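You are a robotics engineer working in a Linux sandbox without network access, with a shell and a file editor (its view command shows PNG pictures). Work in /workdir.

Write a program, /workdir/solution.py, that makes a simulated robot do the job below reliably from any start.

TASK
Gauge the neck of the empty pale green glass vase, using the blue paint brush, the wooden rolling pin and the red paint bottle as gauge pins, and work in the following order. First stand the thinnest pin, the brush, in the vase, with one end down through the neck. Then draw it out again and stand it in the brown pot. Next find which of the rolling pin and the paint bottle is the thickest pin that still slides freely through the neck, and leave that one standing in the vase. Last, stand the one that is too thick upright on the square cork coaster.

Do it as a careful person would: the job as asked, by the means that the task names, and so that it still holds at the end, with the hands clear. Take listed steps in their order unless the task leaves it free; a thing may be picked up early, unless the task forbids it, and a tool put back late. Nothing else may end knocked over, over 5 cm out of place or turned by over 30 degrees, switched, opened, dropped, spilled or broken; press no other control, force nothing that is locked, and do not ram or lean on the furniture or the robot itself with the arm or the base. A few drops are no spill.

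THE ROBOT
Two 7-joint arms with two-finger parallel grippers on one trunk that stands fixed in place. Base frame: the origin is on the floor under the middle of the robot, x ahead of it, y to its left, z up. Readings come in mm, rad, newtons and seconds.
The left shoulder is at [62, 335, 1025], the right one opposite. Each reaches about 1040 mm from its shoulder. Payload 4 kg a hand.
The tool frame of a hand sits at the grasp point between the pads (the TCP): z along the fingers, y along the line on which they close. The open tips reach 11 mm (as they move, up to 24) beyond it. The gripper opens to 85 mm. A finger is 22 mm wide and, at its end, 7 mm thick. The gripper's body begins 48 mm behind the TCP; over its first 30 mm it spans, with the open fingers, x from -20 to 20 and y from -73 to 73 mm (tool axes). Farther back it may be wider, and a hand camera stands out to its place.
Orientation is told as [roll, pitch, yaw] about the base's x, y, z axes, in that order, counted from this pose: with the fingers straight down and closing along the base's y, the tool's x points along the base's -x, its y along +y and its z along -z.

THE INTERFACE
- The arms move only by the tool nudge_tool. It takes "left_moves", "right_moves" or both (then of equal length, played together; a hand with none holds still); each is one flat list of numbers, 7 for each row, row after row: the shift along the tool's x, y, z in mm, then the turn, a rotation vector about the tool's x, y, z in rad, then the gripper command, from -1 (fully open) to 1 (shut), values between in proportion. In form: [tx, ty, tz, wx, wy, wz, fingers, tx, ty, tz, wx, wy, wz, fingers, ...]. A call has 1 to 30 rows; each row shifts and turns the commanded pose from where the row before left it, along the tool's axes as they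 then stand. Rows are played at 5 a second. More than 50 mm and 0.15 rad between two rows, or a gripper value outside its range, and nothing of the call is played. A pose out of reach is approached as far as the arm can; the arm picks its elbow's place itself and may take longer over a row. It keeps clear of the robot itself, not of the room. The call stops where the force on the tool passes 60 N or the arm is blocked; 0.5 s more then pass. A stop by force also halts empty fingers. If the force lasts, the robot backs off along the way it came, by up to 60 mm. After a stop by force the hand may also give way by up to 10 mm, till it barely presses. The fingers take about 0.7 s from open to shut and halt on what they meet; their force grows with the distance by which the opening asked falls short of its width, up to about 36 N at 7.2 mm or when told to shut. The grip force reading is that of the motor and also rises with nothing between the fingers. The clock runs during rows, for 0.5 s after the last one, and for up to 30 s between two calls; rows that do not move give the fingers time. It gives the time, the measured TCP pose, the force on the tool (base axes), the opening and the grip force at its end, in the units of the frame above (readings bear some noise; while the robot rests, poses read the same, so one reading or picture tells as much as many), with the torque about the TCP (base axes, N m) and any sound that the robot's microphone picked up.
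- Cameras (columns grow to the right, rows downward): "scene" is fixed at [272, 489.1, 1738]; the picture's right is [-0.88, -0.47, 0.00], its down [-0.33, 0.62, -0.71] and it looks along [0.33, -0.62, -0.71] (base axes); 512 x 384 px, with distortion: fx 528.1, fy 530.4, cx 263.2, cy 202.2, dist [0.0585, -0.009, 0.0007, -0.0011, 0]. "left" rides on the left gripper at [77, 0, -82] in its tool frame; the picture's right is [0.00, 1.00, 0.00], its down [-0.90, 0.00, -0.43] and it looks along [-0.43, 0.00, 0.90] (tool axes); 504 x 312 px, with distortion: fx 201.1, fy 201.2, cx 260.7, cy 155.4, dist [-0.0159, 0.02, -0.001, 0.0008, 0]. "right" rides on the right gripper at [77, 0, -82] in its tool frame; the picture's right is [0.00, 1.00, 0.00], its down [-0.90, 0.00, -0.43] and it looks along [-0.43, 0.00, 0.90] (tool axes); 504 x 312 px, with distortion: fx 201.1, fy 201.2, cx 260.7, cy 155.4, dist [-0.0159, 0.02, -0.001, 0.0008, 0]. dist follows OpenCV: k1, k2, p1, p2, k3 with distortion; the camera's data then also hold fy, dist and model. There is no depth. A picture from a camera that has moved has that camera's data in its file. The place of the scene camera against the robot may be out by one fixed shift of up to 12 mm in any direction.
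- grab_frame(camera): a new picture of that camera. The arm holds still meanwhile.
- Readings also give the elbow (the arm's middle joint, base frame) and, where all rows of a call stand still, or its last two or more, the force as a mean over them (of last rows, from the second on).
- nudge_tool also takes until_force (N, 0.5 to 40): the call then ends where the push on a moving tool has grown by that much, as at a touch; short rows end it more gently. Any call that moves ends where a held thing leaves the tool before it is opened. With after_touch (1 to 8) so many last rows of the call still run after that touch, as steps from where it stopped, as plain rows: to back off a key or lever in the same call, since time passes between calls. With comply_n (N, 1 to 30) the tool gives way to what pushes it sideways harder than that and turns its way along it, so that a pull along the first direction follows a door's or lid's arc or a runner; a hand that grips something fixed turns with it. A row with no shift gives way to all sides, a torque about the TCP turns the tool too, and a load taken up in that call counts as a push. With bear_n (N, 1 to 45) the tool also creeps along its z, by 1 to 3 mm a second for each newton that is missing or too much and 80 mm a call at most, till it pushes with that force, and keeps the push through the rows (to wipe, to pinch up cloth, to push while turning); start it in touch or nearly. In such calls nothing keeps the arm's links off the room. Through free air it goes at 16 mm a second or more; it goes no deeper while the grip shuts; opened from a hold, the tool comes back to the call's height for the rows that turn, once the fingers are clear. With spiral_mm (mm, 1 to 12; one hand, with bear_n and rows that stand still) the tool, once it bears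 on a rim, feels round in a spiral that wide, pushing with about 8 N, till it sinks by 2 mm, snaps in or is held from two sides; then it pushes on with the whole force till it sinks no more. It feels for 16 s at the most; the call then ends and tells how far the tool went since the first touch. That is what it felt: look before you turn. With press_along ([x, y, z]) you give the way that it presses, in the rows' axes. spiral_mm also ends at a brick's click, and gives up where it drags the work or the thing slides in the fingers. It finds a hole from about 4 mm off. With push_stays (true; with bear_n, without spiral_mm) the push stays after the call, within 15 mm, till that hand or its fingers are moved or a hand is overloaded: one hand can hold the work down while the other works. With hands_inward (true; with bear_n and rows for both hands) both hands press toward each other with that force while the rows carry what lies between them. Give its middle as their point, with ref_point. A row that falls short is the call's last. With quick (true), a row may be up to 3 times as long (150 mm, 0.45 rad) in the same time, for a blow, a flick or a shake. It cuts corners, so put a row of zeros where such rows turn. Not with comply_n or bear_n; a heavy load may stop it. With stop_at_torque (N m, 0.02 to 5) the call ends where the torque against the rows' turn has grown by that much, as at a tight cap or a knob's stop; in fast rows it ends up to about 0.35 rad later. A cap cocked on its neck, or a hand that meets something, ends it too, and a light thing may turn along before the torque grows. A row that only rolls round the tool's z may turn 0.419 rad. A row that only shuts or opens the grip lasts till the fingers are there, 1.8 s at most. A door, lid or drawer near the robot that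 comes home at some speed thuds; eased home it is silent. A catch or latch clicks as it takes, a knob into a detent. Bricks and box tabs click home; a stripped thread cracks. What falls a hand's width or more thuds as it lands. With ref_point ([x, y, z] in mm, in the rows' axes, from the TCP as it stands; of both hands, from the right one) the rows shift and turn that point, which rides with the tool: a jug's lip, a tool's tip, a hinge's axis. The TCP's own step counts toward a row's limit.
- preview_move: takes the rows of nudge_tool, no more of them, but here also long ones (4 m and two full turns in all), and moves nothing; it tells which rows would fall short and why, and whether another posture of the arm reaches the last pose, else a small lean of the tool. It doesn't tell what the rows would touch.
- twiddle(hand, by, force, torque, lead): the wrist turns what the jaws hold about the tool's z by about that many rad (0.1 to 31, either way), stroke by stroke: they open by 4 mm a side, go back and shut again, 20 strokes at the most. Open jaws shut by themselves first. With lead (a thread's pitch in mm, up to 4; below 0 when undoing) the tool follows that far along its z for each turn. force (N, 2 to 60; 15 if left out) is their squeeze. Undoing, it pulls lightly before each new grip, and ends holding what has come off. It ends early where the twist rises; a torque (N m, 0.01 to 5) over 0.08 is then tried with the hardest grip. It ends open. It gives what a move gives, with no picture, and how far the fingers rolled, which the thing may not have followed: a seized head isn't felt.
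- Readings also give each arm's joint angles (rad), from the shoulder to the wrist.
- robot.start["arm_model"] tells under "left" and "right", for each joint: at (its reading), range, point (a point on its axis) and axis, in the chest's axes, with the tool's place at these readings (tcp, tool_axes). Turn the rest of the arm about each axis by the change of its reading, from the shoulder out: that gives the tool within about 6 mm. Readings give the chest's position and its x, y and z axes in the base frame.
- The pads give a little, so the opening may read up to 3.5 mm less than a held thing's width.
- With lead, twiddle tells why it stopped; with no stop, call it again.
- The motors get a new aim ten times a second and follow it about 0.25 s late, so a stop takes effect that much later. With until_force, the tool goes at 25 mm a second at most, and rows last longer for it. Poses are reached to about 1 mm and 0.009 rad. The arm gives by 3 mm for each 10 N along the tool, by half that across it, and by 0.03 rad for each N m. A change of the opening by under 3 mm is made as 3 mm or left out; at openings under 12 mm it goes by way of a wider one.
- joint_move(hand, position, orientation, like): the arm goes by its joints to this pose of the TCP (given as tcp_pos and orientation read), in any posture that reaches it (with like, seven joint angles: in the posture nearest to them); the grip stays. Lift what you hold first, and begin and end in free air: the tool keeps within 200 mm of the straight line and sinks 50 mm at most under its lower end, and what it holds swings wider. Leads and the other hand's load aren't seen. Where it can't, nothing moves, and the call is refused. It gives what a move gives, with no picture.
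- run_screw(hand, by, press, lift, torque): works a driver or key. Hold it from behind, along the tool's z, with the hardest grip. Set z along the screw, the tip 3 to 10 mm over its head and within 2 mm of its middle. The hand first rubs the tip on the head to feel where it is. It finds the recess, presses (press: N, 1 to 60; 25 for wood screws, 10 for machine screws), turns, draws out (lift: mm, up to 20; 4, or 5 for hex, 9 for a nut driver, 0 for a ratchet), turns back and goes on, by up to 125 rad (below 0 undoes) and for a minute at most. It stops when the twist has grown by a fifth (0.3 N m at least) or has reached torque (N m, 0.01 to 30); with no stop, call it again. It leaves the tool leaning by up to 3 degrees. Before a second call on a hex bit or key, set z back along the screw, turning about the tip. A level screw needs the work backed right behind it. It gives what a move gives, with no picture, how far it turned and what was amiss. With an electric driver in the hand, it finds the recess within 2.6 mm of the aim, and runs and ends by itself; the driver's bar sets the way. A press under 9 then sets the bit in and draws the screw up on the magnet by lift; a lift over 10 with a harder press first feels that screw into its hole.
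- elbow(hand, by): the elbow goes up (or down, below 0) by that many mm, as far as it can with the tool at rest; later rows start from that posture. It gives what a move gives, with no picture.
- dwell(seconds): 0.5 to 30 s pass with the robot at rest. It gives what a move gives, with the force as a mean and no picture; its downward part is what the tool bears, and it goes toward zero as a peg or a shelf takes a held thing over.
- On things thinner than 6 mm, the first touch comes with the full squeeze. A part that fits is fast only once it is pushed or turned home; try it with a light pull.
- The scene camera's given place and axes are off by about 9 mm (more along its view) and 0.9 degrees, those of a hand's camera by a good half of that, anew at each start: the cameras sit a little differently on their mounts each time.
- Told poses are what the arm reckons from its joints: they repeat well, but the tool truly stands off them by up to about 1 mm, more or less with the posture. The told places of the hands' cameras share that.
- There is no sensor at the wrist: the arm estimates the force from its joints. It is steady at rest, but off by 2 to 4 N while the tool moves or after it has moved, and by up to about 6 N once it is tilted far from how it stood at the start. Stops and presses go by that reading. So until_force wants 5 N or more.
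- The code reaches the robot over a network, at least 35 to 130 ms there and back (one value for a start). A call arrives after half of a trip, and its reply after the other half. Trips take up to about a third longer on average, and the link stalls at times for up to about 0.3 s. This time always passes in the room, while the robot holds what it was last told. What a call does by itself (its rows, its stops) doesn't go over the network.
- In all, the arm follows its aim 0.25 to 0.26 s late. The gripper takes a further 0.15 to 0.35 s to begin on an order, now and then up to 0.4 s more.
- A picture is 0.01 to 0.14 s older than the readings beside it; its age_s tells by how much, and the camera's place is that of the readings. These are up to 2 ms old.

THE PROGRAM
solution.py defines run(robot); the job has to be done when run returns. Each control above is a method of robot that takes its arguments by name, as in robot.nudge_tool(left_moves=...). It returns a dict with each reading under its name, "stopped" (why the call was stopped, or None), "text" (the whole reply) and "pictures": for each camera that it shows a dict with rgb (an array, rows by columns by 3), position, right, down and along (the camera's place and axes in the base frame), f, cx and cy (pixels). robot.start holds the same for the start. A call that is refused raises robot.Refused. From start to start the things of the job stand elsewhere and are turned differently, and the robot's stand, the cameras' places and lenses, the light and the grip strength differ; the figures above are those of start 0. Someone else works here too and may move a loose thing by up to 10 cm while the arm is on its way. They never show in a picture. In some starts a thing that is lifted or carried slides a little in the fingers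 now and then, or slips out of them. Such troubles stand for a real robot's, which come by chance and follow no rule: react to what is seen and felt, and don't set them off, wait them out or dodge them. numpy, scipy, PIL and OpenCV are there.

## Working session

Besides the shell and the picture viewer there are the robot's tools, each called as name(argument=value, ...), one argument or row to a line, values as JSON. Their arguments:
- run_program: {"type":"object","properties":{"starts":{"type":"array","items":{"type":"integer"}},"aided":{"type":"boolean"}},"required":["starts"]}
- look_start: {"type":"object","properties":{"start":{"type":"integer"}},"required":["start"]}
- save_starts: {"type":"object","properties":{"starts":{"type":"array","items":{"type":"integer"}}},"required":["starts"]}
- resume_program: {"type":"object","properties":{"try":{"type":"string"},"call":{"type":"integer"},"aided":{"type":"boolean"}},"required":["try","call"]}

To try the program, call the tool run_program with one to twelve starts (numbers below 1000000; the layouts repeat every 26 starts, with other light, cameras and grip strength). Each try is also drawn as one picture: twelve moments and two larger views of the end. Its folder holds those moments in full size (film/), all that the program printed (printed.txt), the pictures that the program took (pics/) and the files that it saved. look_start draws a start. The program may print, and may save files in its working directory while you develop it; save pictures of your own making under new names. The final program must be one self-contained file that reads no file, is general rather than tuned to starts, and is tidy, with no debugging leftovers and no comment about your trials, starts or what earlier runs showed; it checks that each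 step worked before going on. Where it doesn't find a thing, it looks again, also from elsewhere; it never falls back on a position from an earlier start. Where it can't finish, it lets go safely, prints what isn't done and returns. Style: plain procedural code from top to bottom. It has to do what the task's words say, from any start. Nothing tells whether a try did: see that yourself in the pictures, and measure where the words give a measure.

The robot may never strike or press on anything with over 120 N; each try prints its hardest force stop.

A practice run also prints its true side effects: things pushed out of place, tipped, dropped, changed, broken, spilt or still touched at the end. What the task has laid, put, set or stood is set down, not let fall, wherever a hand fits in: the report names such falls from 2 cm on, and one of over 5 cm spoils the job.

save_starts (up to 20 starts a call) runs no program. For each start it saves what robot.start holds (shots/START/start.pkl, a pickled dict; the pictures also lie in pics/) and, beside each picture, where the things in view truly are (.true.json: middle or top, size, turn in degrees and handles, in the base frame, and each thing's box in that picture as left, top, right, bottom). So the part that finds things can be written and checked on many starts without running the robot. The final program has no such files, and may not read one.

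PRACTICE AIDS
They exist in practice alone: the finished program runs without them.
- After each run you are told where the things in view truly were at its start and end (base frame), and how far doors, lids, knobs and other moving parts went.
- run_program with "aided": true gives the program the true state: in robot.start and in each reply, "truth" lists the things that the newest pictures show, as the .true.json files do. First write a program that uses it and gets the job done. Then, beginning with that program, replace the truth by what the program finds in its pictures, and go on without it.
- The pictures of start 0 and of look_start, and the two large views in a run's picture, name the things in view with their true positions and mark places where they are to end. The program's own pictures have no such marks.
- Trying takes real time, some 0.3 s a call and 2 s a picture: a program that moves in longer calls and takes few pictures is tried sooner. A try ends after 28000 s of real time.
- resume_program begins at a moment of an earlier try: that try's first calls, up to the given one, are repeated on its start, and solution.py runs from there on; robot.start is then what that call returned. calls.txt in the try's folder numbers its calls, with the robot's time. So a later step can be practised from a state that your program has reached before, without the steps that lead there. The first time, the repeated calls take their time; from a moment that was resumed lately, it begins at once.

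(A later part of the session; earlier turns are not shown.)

```bash
cd /workdir; cat src/e_see.py src/f_find.py
```

```text
# ---------------------------------------------------------------- pictures

def ramp(values, low, high):
    return np.clip((values - low) / (high - low), 0, 1)


def told_pose(picture):
    axes = np.column_stack([picture["right"], picture["down"], picture["along"]])
    return frame(picture["position"], Rotation.from_matrix(axes).as_matrix())


def camera_pose(cell, view):
    return view.told @ cell.corrections[view.camera]


def project(cell, view, points):
    """Pixel places and depths of points."""
    local = apply(inverse(camera_pose(cell, view)), points.reshape(-1, 3)).reshape(points.shape)
    return local[..., :2] / np.maximum(local[..., 2:], 1) * view.focal + view.centre, local[..., 2]


def sample(image, pixels):
    """The image's values at these places, interpolated."""
    places = pixels.reshape(-1, 2).astype(np.float32)
    padded = np.vstack([places, np.zeros((256 - len(places) % 256, 2), np.float32)]).reshape(-1, 256, 2)
    values = cv2.remap(image, padded, None, cv2.INTER_LINEAR, borderMode=cv2.BORDER_REPLICATE)
    return values.reshape((-1,) + image.shape[2:])[:len(places)].reshape(pixels.shape[:-1] + image.shape[2:])


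def first_hits(origin, rays, spheres):
    """How far unit rays run before they meet one of the spheres."""
    offsets = spheres[:, :3] - origin
    middle = rays @ offsets.T
    half_chord = spheres[:, 3] ** 2 - (offsets ** 2).sum(axis=1) + middle ** 2
    entry = middle - np.sqrt(np.maximum(half_chord, 0))
    return np.where((half_chord > 0) & (entry > 0), entry, 1e4).min(axis=1)


def make_view(cell, camera, picture):
    """A picture without its lens distortion, and how far it sees past the robot at each pixel."""
    focal = np.array([picture["f"], picture.get("fy", picture["f"])])
    centre = np.array([picture["cx"], picture["cy"]])
    matrix = np.array([[focal[0], 0, centre[0]], [0, focal[1], centre[1]], [0, 0, 1]])
    height, width = picture["rgb"].shape[:2]
    maps = cv2.initUndistortRectifyMap(matrix, np.array(picture.get("dist", np.zeros(5)), float), None,
                                       matrix, (width, height), cv2.CV_32FC1)
    rgb = cv2.remap(picture["rgb"].astype(np.float32), *maps, cv2.INTER_CUBIC, borderMode=cv2.BORDER_REPLICATE)
    view = SimpleNamespace(camera=camera, told=told_pose(picture), focal=focal, centre=centre, rgb=rgb)
    spheres = []
    for hand in HANDS:
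        on_tool = np.vstack([pad_spheres(opening_of(cell, hand)), body_spheres(opening_of(cell, hand))])
        if hand == camera:
            on_tool = on_tool[on_tool[:, 0] < 50]
        spheres.append(placed(tool_of(cell, hand), on_tool))
        spheres.append(link_spheres(forward(cell.arms[hand], joints_of(cell, hand)[None])[1])[0])
    rows, columns = grid(np.arange(1.5, height, 4), np.arange(1.5, width, 4))
    rays = unit(np.column_stack([(np.column_stack([columns, rows]) - centre) / focal, np.ones(len(rows))]))
    local = placed(inverse(camera_pose(cell, view)), np.vstack(spheres))
    sight = (first_hits(np.zeros(3), rays, local) * rays[:, 2]).reshape(len(np.unique(rows)), -1)
    sight = cv2.resize(sight.astype(np.float32), (width, height), interpolation=cv2.INTER_NEAREST)
    view.sight = cv2.erode(sight, np.ones((5, 5), np.uint8))
    view.sight[:3] = view.sight[-3:] = view.sight[:, :3] = view.sight[:, -3:] = 0
    return view


def take_view(cell, camera):
    return make_view(cell, camera, cell.robot.grab_frame(camera=camera)["pictures"][camera])


def in_sight(view, pixels, depth, slack=0.0):
    return (depth > 60) & (depth - slack < sample(view.sight, pixels))


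def read_colours(cell, view):
    """Balance the picture on the cabinet's white top and rate each pixel for each thing's colour."""
    top = np.column_stack(grid(np.linspace(-0.9, 0.9, 40), np.linspace(-0.85, 0.85, 25), [0]))
    pixels, depth = project(cell, view, apply(cell.cabinet, top * [*CABINET_HALF, 0]))
    colours = sample(view.rgb, pixels[in_sight(view, pixels, depth)])
    if len(colours) > 150 or view.camera not in cell.whites:
        colours = colours if len(colours) > 150 else view.rgb.reshape(-1, 3)
        cell.whites[view.camera] = np.median(colours[colours.min(axis=1) >= np.median(colours.min(axis=1))], axis=0)
    view.rgb = np.maximum(view.rgb / cell.whites[view.camera].astype(np.float32), 0)
    view.light = view.rgb.mean(axis=2)
    red, green, blue = np.moveaxis(view.rgb / (3 * view.light[..., None] + 0.1), 2, 0)
    greenness = cv2.GaussianBlur(green - (red + blue) / 2, (0, 0), 0.9)
    tan = ramp(red - green, 0.22, 0.15) * ramp(view.light, 0.2, 0.35)
    view.colours = {"blue": ramp(blue - red, 0.06, 0.16) * ramp(blue - green, 0.02, 0.08),
                    "red": ramp(red - green, 0.25, 0.42),
                    "wood": ramp(red - blue, 0.06, 0.12) * tan,
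                    "cork": ramp(red - blue, 0.13, 0.19) * tan,
                    "green": ramp(greenness, 0.006, 0.018) * ramp(view.light, 0.15, 0.3),
                    "dark": ramp(view.light, 0.5, 0.28) * ramp(red - green, 0.45, 0.33) * ramp(blue - red, 0.2, 0.1)}
    view.distances = {colour: cv2.distanceTransform((rating < 0.5).astype(np.uint8), cv2.DIST_L2, 3)
                      for colour, rating in view.colours.items()}
    return view


# ---------------------------------------------------------------- outlines

def round_outline(profile, eye):
    """Points and normals on the silhouette of a round body, for an eye in its frame."""
    heights, radii = np.transpose(profile)
    slopes = -np.arctan2(np.diff(radii), np.diff(heights))
    distance, bearing = np.hypot(eye[0], eye[1]), np.arctan2(eye[1], eye[0])
    z = np.arange(heights[0] + 2, heights[-1], 5.0)
    r, slope = np.interp(z, heights, radii), slopes[np.searchsorted(heights, z) - 1]
    cosine = (r - np.tan(slope) * (eye[2] - z)) / max(distance, 1e-6)
    seen = np.abs(cosine) < 1
    parts = [np.column_stack([z, r, slope, side * np.arccos(np.clip(cosine, -1, 1))])[seen] for side in (-1, 1)]
    limits = np.concatenate([[-np.pi / 2], slopes, [np.pi / 2]])
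    for i, (z, r) in enumerate(profile):
        angle = np.linspace(-np.pi, np.pi, int(8 + r), endpoint=False)
        slope = np.arctan((r - distance * np.cos(angle)) / (eye[2] - z + 1e-6))
        seen = (slope > limits[i]) & (slope < limits[i + 1])
        parts.append(np.column_stack([np.full_like(angle, z), np.full_like(angle, r), slope, angle])[seen])
    z, r, slope, angle = np.vstack(parts).T
    outward = np.column_stack([np.cos(angle + bearing), np.sin(angle + bearing), np.zeros(len(angle))])
    return r[:, None] * outward + z[:, None] * Z, np.cos(slope)[:, None] * outward + np.sin(slope)[:, None] * Z


def square_outline(low, high, height, count):
    """Points on the sides of a level rectangle, and the normals there."""
    shares = np.linspace(0.06, 0.94, count)[:, None]
    corners = np.array([(*low, height), (high[0], low[1], height), (*high, height), (low[0], high[1], height)])
    points = [corners[i - 1] + (corners[i] - corners[i - 1]) * shares for i in range(4)]
    return np.vstack(points), np.repeat([-X, -Y, X, Y], count, axis=0)


def outlines(name, eye):
    """The coloured parts of a thing's silhouette, as colour, points and normals in its frame."""
    if name == "cabinet":
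        return [("seam", *square_outline(*SEAMS, 0, 30))]
    if name == "coaster":
        return [("cork", *square_outline((-COASTER_HALF,) * 2, (COASTER_HALF,) * 2, COASTER_TOP - 1, 12))]
    found = []
    for colour, low, high in COLOURS[name]:
        profile = PROFILE[name]
        if name == "brush":
            profile = [(z, r) for z, r in profile if low <= z <= high]
        points, normals = round_outline(profile, eye)
        keep = (points[:, 2] >= low) & (points[:, 2] <= high)
        if name in ("vase", "bottle", "pot"):
            passed = (points + 1.5 * normals)[:, None] + unit(points - eye)[:, None] * np.arange(-150, 151, 5)[:, None]
            inside = np.hypot(passed[..., 0], passed[..., 1]) < radius_at(name, passed[..., 2])
            keep &= ~(inside & (passed[..., 2] > 0) & (passed[..., 2] < length_of(name))).any(axis=1)
        found.append((colour, points[keep], normals[keep]))
    return found


def edge_offsets(view, colour, pixels, normals, span):
    """How far along each normal, within the span, the colour ends or a seam runs; nan where it doesn't."""
    steps = np.arange(-span - 3, span + 3.1, 0.5)
    lines = pixels[:, None] + steps[:, None] * normals[:, None]
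    middle = np.arange(6, len(steps) - 6)
    if colour == "seam":
        sideways = np.array([-3, -1.5, 0, 1.5, 3])[:, None, None, None] * normals[:, None, ::-1] * [1, -1]
        light = sample(view.light, lines + sideways).mean(axis=0)
        flanks = np.minimum(light[:, middle - 4], light[:, middle + 4])
        response = (flanks - light[:, middle]) / 0.08 * (flanks > 0.6)
        sharpness = np.maximum(np.minimum(np.roll(light, 4, 1), np.roll(light, -4, 1)) - light, 0) ** 2
    else:
        rating = sample(view.colours[colour], lines)
        inner = np.max([rating[:, middle - k] for k in (1, 2, 3)], axis=0)
        response = inner - np.mean([rating[:, middle + k] for k in (1, 2, 3, 4, 5)], axis=0)
        response = response + 0.3 * (rating[:, middle - 1] - rating[:, middle + 1])
        rgb = sample(view.rgb, lines)
        sharpness = ((np.roll(rgb, 1, 1) - np.roll(rgb, -1, 1)) ** 2).sum(axis=2) ** 1.5
        if colour in ("green", "wood"):
            sharpness = np.maximum(np.roll(rating, 1, 1) - np.roll(rating, -1, 1), 0) ** 2
    best = np.argmax(np.minimum(response, 1.5) * (1 - 0.3 * (steps[middle] / span) ** 2), axis=1)
    weights = sharpness * (np.abs(steps - steps[middle][best][:, None]) < 1.6) + 1e-12
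    offsets = weights @ steps / weights.sum(axis=1)
    return np.where(response[np.arange(len(best)), best] > 0.45, offsets, np.nan)


def match_outline(cell, view, name, pose, span):
    """Set a thing's outline against a picture.

    Gives, for each point of it that is in sight, the point, the change of its offset for each mm
    that it moves, and the offset in pixels to the edge that was found.
    """
    camera = camera_pose(cell, view)
    eye = camera[:3, 3]
    screens = [thing_spheres(other, cell.things[other]) for other in ("pot", "bottle", "rolling pin")
               if other != name and other in cell.things]
    matches = [np.empty((0, 7))]
    for colour, points, normals in outlines(name, apply(inverse(pose), eye[None])[0]):
        points, normals = apply(pose, points), normals @ pose[:3, :3].T
        pixels, depth = project(cell, view, points)
        if name in ("cabinet", "coaster"):
            across = unit(np.cross(np.cross(Z, normals), points - eye))
            normals = across * np.sign((across * normals).sum(axis=1, keepdims=True))
        local = normals @ camera[:3, :3]
        flat = np.linalg.norm(local[:, :2], axis=1, keepdims=True)
        directions = local[:, :2] / np.maximum(flat, 1e-6)
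        keep = in_sight(view, pixels, depth) & in_sight(view, pixels + 3 * directions, depth)
        if screens:
            keep &= first_hits(eye, unit(points - eye), np.vstack(screens)) > np.linalg.norm(points - eye, axis=1)
        if keep.any():
            gains = normals[keep] / flat[keep] * view.focal[0] / depth[keep, None]
            offsets = edge_offsets(view, colour, pixels[keep], directions[keep], span)
            matches.append(np.column_stack([points[keep], gains, offsets]))
    matches = np.vstack(matches)
    return matches[:, :3], matches[:, 3:6], matches[:, 6]


def twist_slopes(pivot, points, gains):
    """How the offsets change with a shift and a turn about the pivot frame's axes."""
    return np.hstack([gains @ pivot[:3, :3], np.cross(points - pivot[:3, 3], gains) @ pivot[:3, :3]])


def twisted(pose, pivot, twist):
    return pivot @ frame(twist[:3], turn(twist[3:])) @ inverse(pivot) @ pose


def robust_solve(slopes, offsets, spreads, drift, span):
    """The step that best explains the offsets, given the unknowns' spreads and their drift so far."""
    step, prior = np.zeros(len(spreads)), 1 / np.square(spreads)
    normal = np.diag(prior)
    for scale in np.geomspace(span, max(span / 5, 0.6), 5):
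        weights = 1 / (1 + ((offsets - slopes @ step) / scale) ** 2) ** 2 / EDGE_NOISE ** 2
        normal = slopes.T @ (slopes * weights[:, None]) + np.diag(prior)
        step = np.linalg.solve(normal, slopes.T @ (weights * offsets) - prior * drift)
    return step, np.linalg.inv(normal)


def fit_thing(cell, views, name, pose, spreads, pivot=None):
    """Fit a thing to its outlines. The spreads say how freely it shifts and turns in the pivot's frame."""
    pivot = frame(axis_points(name, pose, 3)[1]) if pivot is None else pivot
    drift = np.zeros(6)
    for span in (7, 4, 2.5, 2.5):
        matches = [match_outline(cell, view, name, pose, span) for view in views]
        points, gains, offsets = (np.concatenate(values) for values in zip(*matches))
        found = np.isfinite(offsets)
        slopes = twist_slopes(pivot, points[found], gains[found])
        step, covariance = robust_solve(slopes, offsets[found], spreads, drift, span)
        pose, drift = twisted(pose, pivot, step), drift + step
    agreeing = np.count_nonzero(np.abs(offsets[found] - slopes @ step) < 1.3)
    ends = twist_slopes(pivot, np.repeat(axis_points(name, pose), 3, axis=0), np.tile(np.eye(3), (2, 1)))
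    return SimpleNamespace(pose=pose, support=agreeing / max(len(offsets), 40), score=1.5 * agreeing - 0.5 * len(offsets),
                           doubt=np.sqrt(np.diag(ends @ covariance @ ends.T).max()))
# ---------------------------------------------------------------- finding things

def probe_points(name):
    """Points just inside a thing, by their colour."""
    if name == "coaster":
        return [("cork", np.column_stack(grid(*[np.linspace(-41, 41, 4)] * 2, [COASTER_TOP])))]
    probes = []
    for colour, low, high in COLOURS[name]:
        heights = np.linspace(low + 3, high - 3, int((high - low) / 22) + 2)
        radii = radius_at(name, heights)[:, None] - 4
        sides = [0 * X] if name == "brush" else [X, Y, -X, -Y]
        probes.append((colour, np.vstack([heights[:, None] * Z + radii * side for side in sides])))
    return probes


def evidence(cell, views, probes, poses, blur):
    """For each pose, how well the probes fall on their colours in the pictures, from 0 to 1."""
    total, count = np.zeros((2, len(poses)))
    for colour, points in probes:
        points = apply(poses, points)
        for view in views:
            pixels, depth = project(cell, view, points)
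            seen = in_sight(view, pixels, depth)
            miss = sample(view.distances[colour], pixels) * depth / view.focal[0]
            total += (seen / (1 + (miss / blur) ** 2)).sum(axis=1)
            count += seen.sum(axis=1)
    unseen = len(views) * sum(len(points) for _, points in probes) - count
    return (total + 0.1 * unseen * 0.5) / (count + 0.1 * unseen + 1e-9)


def resting_poses(cell, views, name, lying):
    """Poses on the cabinet's top, upright or lying, at the spots where the thing's colour shows."""
    spots = np.column_stack(grid(*[np.arange(-half - 20, half + 21, 5) for half in CABINET_HALF], [0]))
    spots = apply(cell.cabinet, spots)
    colour, low, high = max(COLOURS[name], key=lambda part: part[2] - part[1])
    middle, rise = (low + high) / 2, radius_of(name)
    probe = Z * (rise if lying else middle)
    score = evidence(cell, views, [(colour, probe[None])], frame(spots), 8)
    spots = spots[np.argsort(-score)[:250 if lying else 900]]
    if name == "coaster":
        return frame(spots[:, None], about(Z, np.radians(np.arange(0, 90, 10)))).reshape(-1, 4, 4)
    if not lying:
        return frame(spots)
    axes = about(Z, np.radians(np.arange(0, 180 if name == "rolling pin" else 360, 5))) @ X
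    return along(spots[:, None] + rise * Z - middle * axes, axes).reshape(-1, 4, 4)


def find_cabinet(cell, views):
    """Lay the pictures on the plane of the top and find the white rectangle with its edges."""
    cell_size = 4.0
    xs, ys = np.arange(0, 1400, cell_size), np.arange(-700, 700, cell_size)
    plane = np.column_stack(grid(xs, ys, [CABINET_HEIGHT]))
    total, count = np.zeros((len(plane), 2)), np.ones((len(plane), 1))
    for view in views:
        light = cv2.GaussianBlur(view.rgb, (0, 0), 0.8).min(axis=2)
        white = ramp(light / np.percentile(light, 92), 0.5, 0.8)
        edges = ramp(np.hypot(*np.gradient(np.log(np.maximum(light, 0) + 40))), 0.008, 0.03)
        pixels, depth = project(cell, view, plane)
        seen = in_sight(view, pixels, depth)[:, None]
        total, count = total + seen * sample(np.dstack([white, edges]).astype(np.float32), pixels), count + seen
    layers = (total / count).reshape(len(xs), len(ys), 2).astype(np.float32)
    half = int(np.hypot(*CABINET_HALF) / cell_size) + 16
    patch = np.column_stack(grid(*[np.arange(-half, half + 1) * cell_size] * 2, [0]))
    best = (-np.inf, None)
    for heading in np.radians(np.arange(-90, 90, 1.5)):
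        beyond = (np.abs(patch @ about(Z, heading))[:, :2] - CABINET_HALF).max(axis=1)
        top, around, rim, inner, outer = (band / band.sum() for band in (
            (beyond > low) & (beyond <= high) for low, high in ((-200, 0), (0, 45), (-22, 4), (-50, -26), (8, 30))))
        template = np.column_stack([top - around, 1.5 * rim - inner - 0.5 * outer])
        template = template.reshape(2 * half + 1, -1, 2).astype(np.float32)
        _, score, _, (j, i) = cv2.minMaxLoc(cv2.matchTemplate(layers, template, cv2.TM_CCORR))
        if score > best[0]:
            best = (score, frame((xs[i + half], ys[j + half], CABINET_HEIGHT), about(Z, heading)))
    if best[0] < 0.3:
        raise Trouble("the cabinet was not found")
    return best[1]


def aim_scene_camera(cell, view):
    """Turn the scene camera's model until the things fall on their colours."""
    turns = np.column_stack(grid(*[np.arange(-0.05, 0.051, 0.005)] * 2, [0]))
    camera = camera_pose(cell, view)
    seen_moves = camera @ frame(rotation=turn(-turns)) @ inverse(camera)
    scores = sum(evidence(cell, [view], probe_points(name), seen_moves @ pose, 6)
                 for name, pose in cell.things.items())
    cell.corrections["scene"] = cell.corrections["scene"] @ frame(rotation=turn(turns[np.argmax(scores)]))


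def calibrate(cell, views, spans):
    """Adjust the cameras' mounts, the cabinet and the things on it together, to fit all outlines."""
    cameras, bodies = list(cell.corrections), ["cabinet"] + list(cell.things)
    spreads = [[12] * 3 + [0.015] * 3 if camera == "scene" else [4] * 3 + [0.007] * 3 for camera in cameras]
    spreads += [[30, 30, 10, 1e-5, 1e-5, 0.1]] + [RESTING] * len(cell.things)
    spreads = np.array(spreads, float).ravel()
    drift, rise = np.zeros((len(spreads) // 6, 6)), 6 * len(cameras) + 2
    for span in spans:
        poses = dict(cell.things, cabinet=cell.cabinet)
        pivots = {name: frame(pose[:3, 3]) for name, pose in poses.items()}
        rows, measured = [], []
        for view, name in itertools.product(views, bodies):
            points, gains, offsets = match_outline(cell, view, name, poses[name], span)
            points, gains, offsets = (values[np.isfinite(offsets)] for values in (points, gains, offsets))
            slopes = np.zeros((len(points), len(drift), 6))
            slopes[:, cameras.index(view.camera)] = -twist_slopes(camera_pose(cell, view), points, gains)
            slopes[:, len(cameras) + bodies.index(name)] = twist_slopes(pivots[name], points, gains)
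            slopes[:, len(cameras), 2] = gains[:, 2]
            rows.append(slopes.reshape(len(points), len(spreads)))
            measured.append(offsets)
        for i, camera in enumerate(cameras):
            drift[i] = np.append(cell.corrections[camera][:3, 3], turn_vector(cell.corrections[camera][:3, :3]))
        step, _ = robust_solve(np.vstack(rows), np.concatenate(measured), spreads, drift.ravel(), span)
        steps = dict(zip(cameras + bodies, step.reshape(-1, 6)))
        for camera in cameras:
            cell.corrections[camera] = cell.corrections[camera] @ frame(steps[camera][:3], turn(steps[camera][3:]))
        cell.cabinet = twisted(cell.cabinet, pivots["cabinet"], steps["cabinet"])
        for name in cell.things:
            cell.things[name] = shifted(twisted(poses[name], pivots[name], steps[name]), step[rise] * Z)
```

```bash
cd /workdir; cat src/f_look.py src/g_plan.py
```

```text
def guesses(cell, views, name):
    """Where a thing may be, as sets of poses, each with the freedom that a fit from there has."""
    if name == cell.held:
        tool = tool_of(cell, cell.holder)
        swing, slide, shift = grid(np.arange(-0.8, 0.81, 0.04), np.arange(-60, 61, 5), [-8, 0, 8])
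        slipped = tool @ frame(shift[:, None] * Z, about(Y, swing)) @ cell.in_hand @ frame(slide[:, None] * Z)
        return [(slipped, GRIPPED, tool)]
    sets = []
    if name not in ("brush", "rolling pin"):
        sets.append((resting_poses(cell, views, name, False), RESTING, None))
    if name in PINS:
        lying = resting_poses(cell, views, name, True)
        sets.append((lying, RESTING, None))
    if name == "brush":
        best = lying[np.argmax(evidence(cell, views, probe_points(name), lying, 8))]
        turned = best @ frame(Z * COLOURS[name][0][2], about(X, np.pi))
        sets.append((turned[None], RESTING, None))
    for vessel in VESSELS:
        if vessel in cell.things and (name == "brush" or (name, vessel) == ("rolling pin", "vase")):
            sets.append((leaning_poses(cell, name, vessel), LEANING, None))
    return sets


def leaning_poses(cell, name, vessel):
    """Poses in which a pin may stand in a vessel."""
    neck, bore = NECK[vessel]
    offset, bearing = grid(np.arange(-10, 31, 5), np.radians(np.arange(0, 360, 10)))
    toward = about(Z, bearing) @ X
    feet = VESSEL_FLOOR * Z - offset[:, None] * toward
    poses = along(cell.things[vessel][:3, 3] + feet, neck * Z + (bore - radius_of(name)) * toward - feet)
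    return np.concatenate([poses, poses @ upended(name)]) if name == "brush" else poses


def freedom(cell, name):
    """How a thing may have moved a little from where it was last known: spreads and their frame."""
    if name == cell.held:
        return GRIPPED, tool_of(cell, cell.holder)
    return LEANING if name in PINS and name != "bottle" and tilt_of_axis(cell.things[name]) < 1.3 else RESTING, None


def locate(cell, views, name):
    """The best fit of a thing to the pictures, near its last place or anywhere else."""
    fits = []
    if name in cell.things:
        fits.append(fit_thing(cell, views, name, cell.things[name], *freedom(cell, name)))
        fits[0].score += 10
    for poses, spreads, pivot in guesses(cell, views, name):
        scores = evidence(cell, views, probe_points(name), poses, 8)
        if scores.max() > 0.4:
            fits.append(fit_thing(cell, views, name, poses[np.argmax(scores)], spreads, pivot))
    return max(fits, key=lambda fit: fit.score, default=None)


def look(cell):
    """Take a picture with each camera and bring all places up to date; gives the things that were seen."""
    views = [read_colours(cell, take_view(cell, camera)) for camera in CAMERAS]
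    seen = set()
    for name in THINGS:
        fit = locate(cell, views, name)
        if fit and fit.support > 0.4:
            seen.add(name)
            cell.things[name] = fit.pose
            if name == cell.held:
                cell.in_hand = inverse(tool_of(cell, cell.holder)) @ fit.pose
    return seen


def watch(cell, hand, points, coming=None, side=None, unrest=0.0):
    """Bring an empty hand to where its camera sees the points, if it can along the given side."""
    other = OTHER[hand]
    distance, heading, dip, roll = grid([300, 380, 480, 620, 780, 950], np.radians(np.arange(-180, 180, 20)),
                                        np.radians([20, 35, 50, 65]), [-0.9, 0, 0.9])
    tools = view_poses(cell, hand, points.mean(axis=0), distance, heading, dip, roll)
    cameras = tools @ cell.mounts[hand]
    local = apply(inverse(cameras), points)
    across, down = np.moveaxis(local[..., :2] / local[..., 2:], -1, 0)
    hidden = (np.abs(across) > 1.1) | (down < -0.7) | (down > 0.25)
    joints = joints_of(cell, other) if coming is None else coming[-1]
    screens = [arm_spheres(cell.arms[other], joints[None], body_spheres(opening_of(cell, other)))[0]]
    screens += [thing_spheres(name, cell.things[name]) for name in ("pot", "bottle", "rolling pin")
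                if name in cell.things and cdist(points, axis_points(name, cell.things[name], 20)).min() > 30]
    screens = np.vstack(screens)
    for i, eye in enumerate(cameras[:, :3, 3]):
        hidden[i] |= first_hits(eye, unit(points - eye), screens) < np.linalg.norm(points - eye, axis=1)
    costs = 5 * hidden.mean(axis=1) + distance / 250 + unrest * cell.dice.uniform(size=len(tools))
    if side is not None:
        costs += 2.5 * (1 - (cameras[:, :3, 2] @ side) ** 2) ** 2
    return travel(cell, hand, tools, costs, coming)


def whole_top(cell):
    return apply(cell.cabinet, np.column_stack(grid(*[[-half, 0, half] for half in CABINET_HALF], [30])))


def find(cell, names, busy=None, coming=None):
    """Look, also from elsewhere with the hands that are not busy, until these things are seen."""
    free = [hand for hand in HANDS if hand != busy]
    missing = list(names)
    for attempt in range(7):
        seen = look(cell)
        missing = [name for name in missing if name not in seen]
        if not missing:
            return
        known = missing[0] in cell.things and (attempt < 2 or missing[0] == cell.held)
        points = axis_points(missing[0], cell.things[missing[0]], 8) if known else whole_top(cell)
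        watch(cell, free[attempt % len(free)], points, coming, unrest=6.0)
    raise Trouble(f"the {missing[0]} was not found")


def survey(cell):
    """Look over the room in front with both hands, find the cabinet and its things, and fit the cameras."""
    views = [make_view(cell, hand, cell.reading["pictures"][hand]) for hand in HANDS]
    for hand in HANDS:
        tool = tool_of(cell, hand)
        if tool[2, 3] < CABINET_HEIGHT + 265:
            move_along(cell, hand, [shifted(tool, (CABINET_HEIGHT + 270 - tool[2, 3]) * Z)])
    farther, aside, steeper, rolled = grid([0, 25, 50, 80], [-15, 0, 15], [-8, 0, 8], [-15, 0, 15])
    costs = farther / 50 + (np.abs(aside) + 2 * np.abs(steeper) + np.abs(rolled)) / 30
    for hand, target, distance, heading, dip, roll in SURVEY:
        angles = np.radians([heading + aside, dip + steeper, roll + rolled])
        if travel(cell, hand, view_poses(cell, hand, (*target, CABINET_HEIGHT), distance + farther, *angles), costs):
            views.append(take_view(cell, hand))
    cell.cabinet = find_cabinet(cell, views)
    views = [read_colours(cell, view) for view in views[::-1]]
    for name in THINGS:
        poses = resting_poses(cell, views, name, name in ("brush", "rolling pin"))
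        scores = evidence(cell, views, probe_points(name), poses, 8)
        if scores.max() > 0.45:
            cell.things[name] = poses[np.argmax(scores)]
    calibrate(cell, views, (7, 5, 3))
    if "brush" in cell.things:
        cell.things["brush"] = locate(cell, views, "brush").pose
    views.append(read_colours(cell, take_view(cell, "scene")))
    aim_scene_camera(cell, views[-1])
    calibrate(cell, views, (5, 3, 2.5, 2.5))


# ---------------------------------------------------------------- planning

def joined(*parts):
    """Join poses and runs of poses into one path for each candidate."""
    return np.concatenate([part if part.ndim == 4 else part[:, None] for part in parts], axis=1)


def grasps(name):
    """Tool poses in the frame of the end that is to go down, coming in along its x, and their costs."""
    heights, back, dips = GRASPS[name]
    height, dip, side = grid(heights, np.radians(dips), [0, np.pi])
    tools = frame(height[:, None] * Z, about(Y, dip) @ np.column_stack([Z, -Y, X]) @ about(Z, side))
    tools = tools @ frame(-back * Z)
    palm = body_spheres(OPEN)
    gaps = clearance(placed(tools, palm[palm[:, 2] < -86]), [], thing_spheres(name, frame(), 40))
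    costs = 1.5 * (dip - 0.2) ** 2 + 0.15 * side / np.pi + (height - heights[0]) / 60
    return tools[gaps > 2], costs[gaps > 2]


def tip_height(cell, tools, opening, width):
    """How high over the cabinet the lowest corner of the finger tips comes as they close to the width."""
    corners = [(x, side * (gap / 2 + 7), tip_reach(gap)) for x in (-11, 11) for side in (-1, 1)
               for gap in (opening, width)]
    return apply(tools, np.array(corners))[..., 2].min(axis=-1) - cell.cabinet[2, 3]


def opening_for(name, pose):
    return GRIP_WIDTH[name] + (20 if name == "brush" and tilt_of_axis(pose) > 1.3 else 28)


def vessel_of(cell, name):
    """The vessel that a pin stands in, if any."""
    ends = axis_points(name, cell.things[name])
    for vessel in VESSELS:
        low, high = apply(inverse(cell.things[vessel]), ends[np.argsort(ends[:, 2])])
        neck, bore = NECK[vessel]
        if low[2] < neck - 30 and high[2] > neck and np.hypot(*low[:2]) < radius_of(vessel):
            if np.hypot(*(low + (high - low) * (neck - low[2]) / (high[2] - low[2]))[:2]) < bore + 4:
                return vessel
    return None


def lifted_out(cell, vessel, foot):
    """Poses of a pin's lower end as it is set upright in the vessel's middle and drawn out."""
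    base, rotation = cell.things[vessel][:3, 3], swung(foot[..., :3, :3], Z)
    upright = frame(base + (foot[..., 2, 3:] - base[2] + 8) * Z, rotation)
    out = frame(base + (length_of(vessel) + 30) * Z, rotation)
    return np.concatenate([between(foot, upright, 4), between(upright, out, 3)], axis=-3)


def pick_paths(cell, name, tools, ends, rolls):
    """Tool paths from hovering to grasping to lifting, for these grasps, lower ends and ways round the pin."""
    pose, vessel = cell.things[name], vessel_of(cell, name)
    feet = pose @ ends
    grasp = feet @ spin(Z, rolls) @ tools
    if tilt_of_axis(pose) > 1.3:
        room = tip_height(cell, grasp, opening_for(name, pose), GRIP_WIDTH[name]) - TIP_ROOM[name]
        grasp = shifted(grasp, -np.minimum(room, 4 if name == "brush" else 0)[:, None] * Z)
    hover = grasp @ frame(-HOVER * Z)
    if vessel:
        lift = lifted_out(cell, vessel, feet) @ (inverse(feet) @ grasp)[:, None]
    else:
        lift = between(grasp, shifted(grasp, LIFT * Z), 2)
    return joined(hover, between(hover, grasp, 2), lift)


def rest_poses(cell, name, place):
    """Poses in which the pin's lower end may come to rest at the place, and their costs."""
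    headings = np.radians(np.arange(0, 360, 20))
    if place == "top":
        return free_spots(cell, name, headings)
    base = cell.things[place][:3, 3]
    if name != "brush" or place == "coaster":
        height = COASTER_TOP if place == "coaster" else BOTTLE_TRIAL if name == "bottle" else VESSEL_FLOOR
        return frame(base + height * Z, about(Z, headings)), np.zeros(len(headings))
    heading, bearing = grid(headings, np.radians(np.arange(0, 360, 60)))
    toward = about(Z, bearing) @ X
    offset, lean = BRUSH_LEAN[place]
    rotation = about(np.cross(Z, toward), np.full(len(toward), lean)) @ about(Z, heading)
    poses = frame(base - offset * toward + (VESSEL_FLOOR + 3) * Z, rotation)
    others = [part for other, pose in cell.things.items() if other not in (name, place)
              for part in thing_solids(other, pose)]
    gaps = clearance(placed(poses, thing_spheres(name, frame())), others + room_solids(cell))
    return poses, 1.5 * ramp(gaps, 160, 20) * (place == "pot")


def free_spots(cell, name, headings):
    """Poses on the bare top with room around them, standing for the bottle and else lying."""
    spots = apply(cell.cabinet, np.column_stack(grid(*[np.arange(70 - h, h - 69, 25) for h in CABINET_HALF], [0])))
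    if name == "bottle":
        spots = np.vstack([spots, cell.bottle_spot])
        poses = frame(spots[:, None], about(Z, headings)).reshape(-1, 4, 4)
        costs = np.linalg.norm(poses[:, :3, 3] - cell.bottle_spot, axis=1) / 100
    else:
        axes = about(Z, headings) @ X
        poses = along(spots[:, None] + radius_of(name) * Z - length_of(name) / 2 * axes, axes).reshape(-1, 4, 4)
        ends = apply(inverse(cell.cabinet), axis_points(name, poses))
        costs = 3 * ramp((np.abs(ends[..., :2]) - CABINET_HALF).max(axis=(1, 2)), -50, 0)
    gaps = clearance(placed(poses, thing_spheres(name, frame())), obstacles(cell, ("cabinet", name)))
    costs = costs + 2 * ramp(gaps, 40, 5) + 100 * (gaps < 5)
    best = np.argsort(costs)[:150]
    return poses[best], costs[best]


def place_paths(cell, place, rests, tools):
    """Tool paths from hovering to resting to backing away, for these poses of rest and grasps."""
    if place in VESSELS:
        way_in = lifted_out(cell, place, rests)[:, ::-1]
    else:
        way_in = between(rests, shifted(rests, LIFT * Z), 2)[:, ::-1]
    path = joined(way_in, rests) @ tools[:, None]
    return joined(path, between(path[:, -1], path[:, -1] @ frame(-HOVER * Z), 2))


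def hand_cost(cell, paths, opening, leave_out):
    """What it costs that the open hand comes close to things along the paths."""
    gaps = np.minimum(clearance(placed(paths, body_spheres(opening)), obstacles(cell, leave_out)) - 2,
                      clearance(placed(paths, pad_spheres(opening)), obstacles(cell, leave_out + ("cabinet",))))
    gaps = gaps.min(axis=1)
    return np.where(gaps > 1, 2 * ramp(gaps, 22, 1) ** 2, np.inf)


def strokes(cell, hand, paths, costs):
    """The ways for the arm to run along the paths: joint angles at each pose, which path, and the cost."""
    arm, usable = cell.arms[hand], np.flatnonzero(np.isfinite(costs))
    joints, index = postures(arm, paths[usable, 0])
    index, chains, worst = usable[index], joints[:, None][:, :0], np.zeros(len(index))
    solids = obstacles(cell)
    for step in range(paths.shape[1]):
        joints, arrived = track(arm, joints, paths[index, step])
        gaps = clearance(link_spheres(forward(arm, joints)[1]), solids)
        good = arrived & (strain(arm, joints) < 1) & (gaps > 25)
        worst = np.maximum(worst, 1.5 * posture_cost(arm, joints) + ramp(gaps, 70, 25))[good]
        joints, index, chains = joints[good], index[good], np.hstack([chains, joints[:, None]])[good]
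    swing = np.linalg.norm(np.diff(chains, axis=1), axis=2).sum(axis=1)
    return chains, index, costs[index] + worst + 0.15 * swing


def place_options(cell, hand, name, place, tools):
    """The ways to put a pin down with each of the grasps."""
    rests, costs = rest_poses(cell, name, place)
    grasp, rest = grid(np.arange(len(tools)), np.arange(len(rests)))
    paths = place_paths(cell, place, rests[rest], tools[grasp])
    near = np.isin(np.arange(len(paths)), postures(cell.arms[hand], paths[:, -3])[1])
    grasp, rest, paths = grasp[near], rest[near], paths[near]
    costs = costs[rest] + hand_cost(cell, paths, GRIP_WIDTH[name] + 28, (name,))
    chains, index, costs = strokes(cell, hand, paths, costs)
    return SimpleNamespace(chains=chains, costs=costs, grasp=grasp[index], rests=rests[rest[index]])


def plan_pick(cell, name, place):
    """Choose the hand, the grasp and the posture with which a pin can best be taken to the place."""
    pose = cell.things[name]
    lying = tilt_of_axis(pose) > 1.3
    tools, grasp_costs = grasps(name)
    ends = np.array([frame()] if name == "bottle" else [frame(), upended(name)])
    rolls = np.radians(np.arange(-12, 13, 6) if lying else np.arange(0, 360, 15))
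    grasp, end, roll = grid(np.arange(len(tools)), np.arange(len(ends)), rolls)
    paths = pick_paths(cell, name, tools[grasp], ends[end], roll)
    costs = grasp_costs[grasp] + hand_cost(cell, paths, opening_for(name, pose), (name,))
    costs += (name == "brush") * 2.0 * end + lying * (25 if name == "brush" else 10) * roll ** 2
    plans = []
    for hand in HANDS:
        chains, index, pick_costs = strokes(cell, hand, paths, costs)
        used, which = np.unique(grasp[index], return_inverse=True)
        if not len(used):
            continue
        options = place_options(cell, hand, name, place, tools[used])
        if not len(options.costs):
            continue
        totals = options.costs + 0.25 * cdist(chains[:, -1], options.chains[:, 0])
        totals = pick_costs + np.where(which[:, None] == options.grasp, totals, np.inf).min(axis=1)
        totals += 0.1 * np.linalg.norm(chains[:, 0] - joints_of(cell, hand), axis=1)
        totals += cell.mishaps * 0.3 * cell.dice.uniform(size=len(totals))
        plans += [SimpleNamespace(cost=totals[i], hand=hand, chain=chains[i], tool=tools[grasp[index[i]]],
                                  end=ends[end[index[i]]], roll=roll[index[i]])
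                  for i in np.argsort(totals)[:4] if np.isfinite(totals[i])]
    return sorted(plans, key=lambda plan: plan.cost)
```

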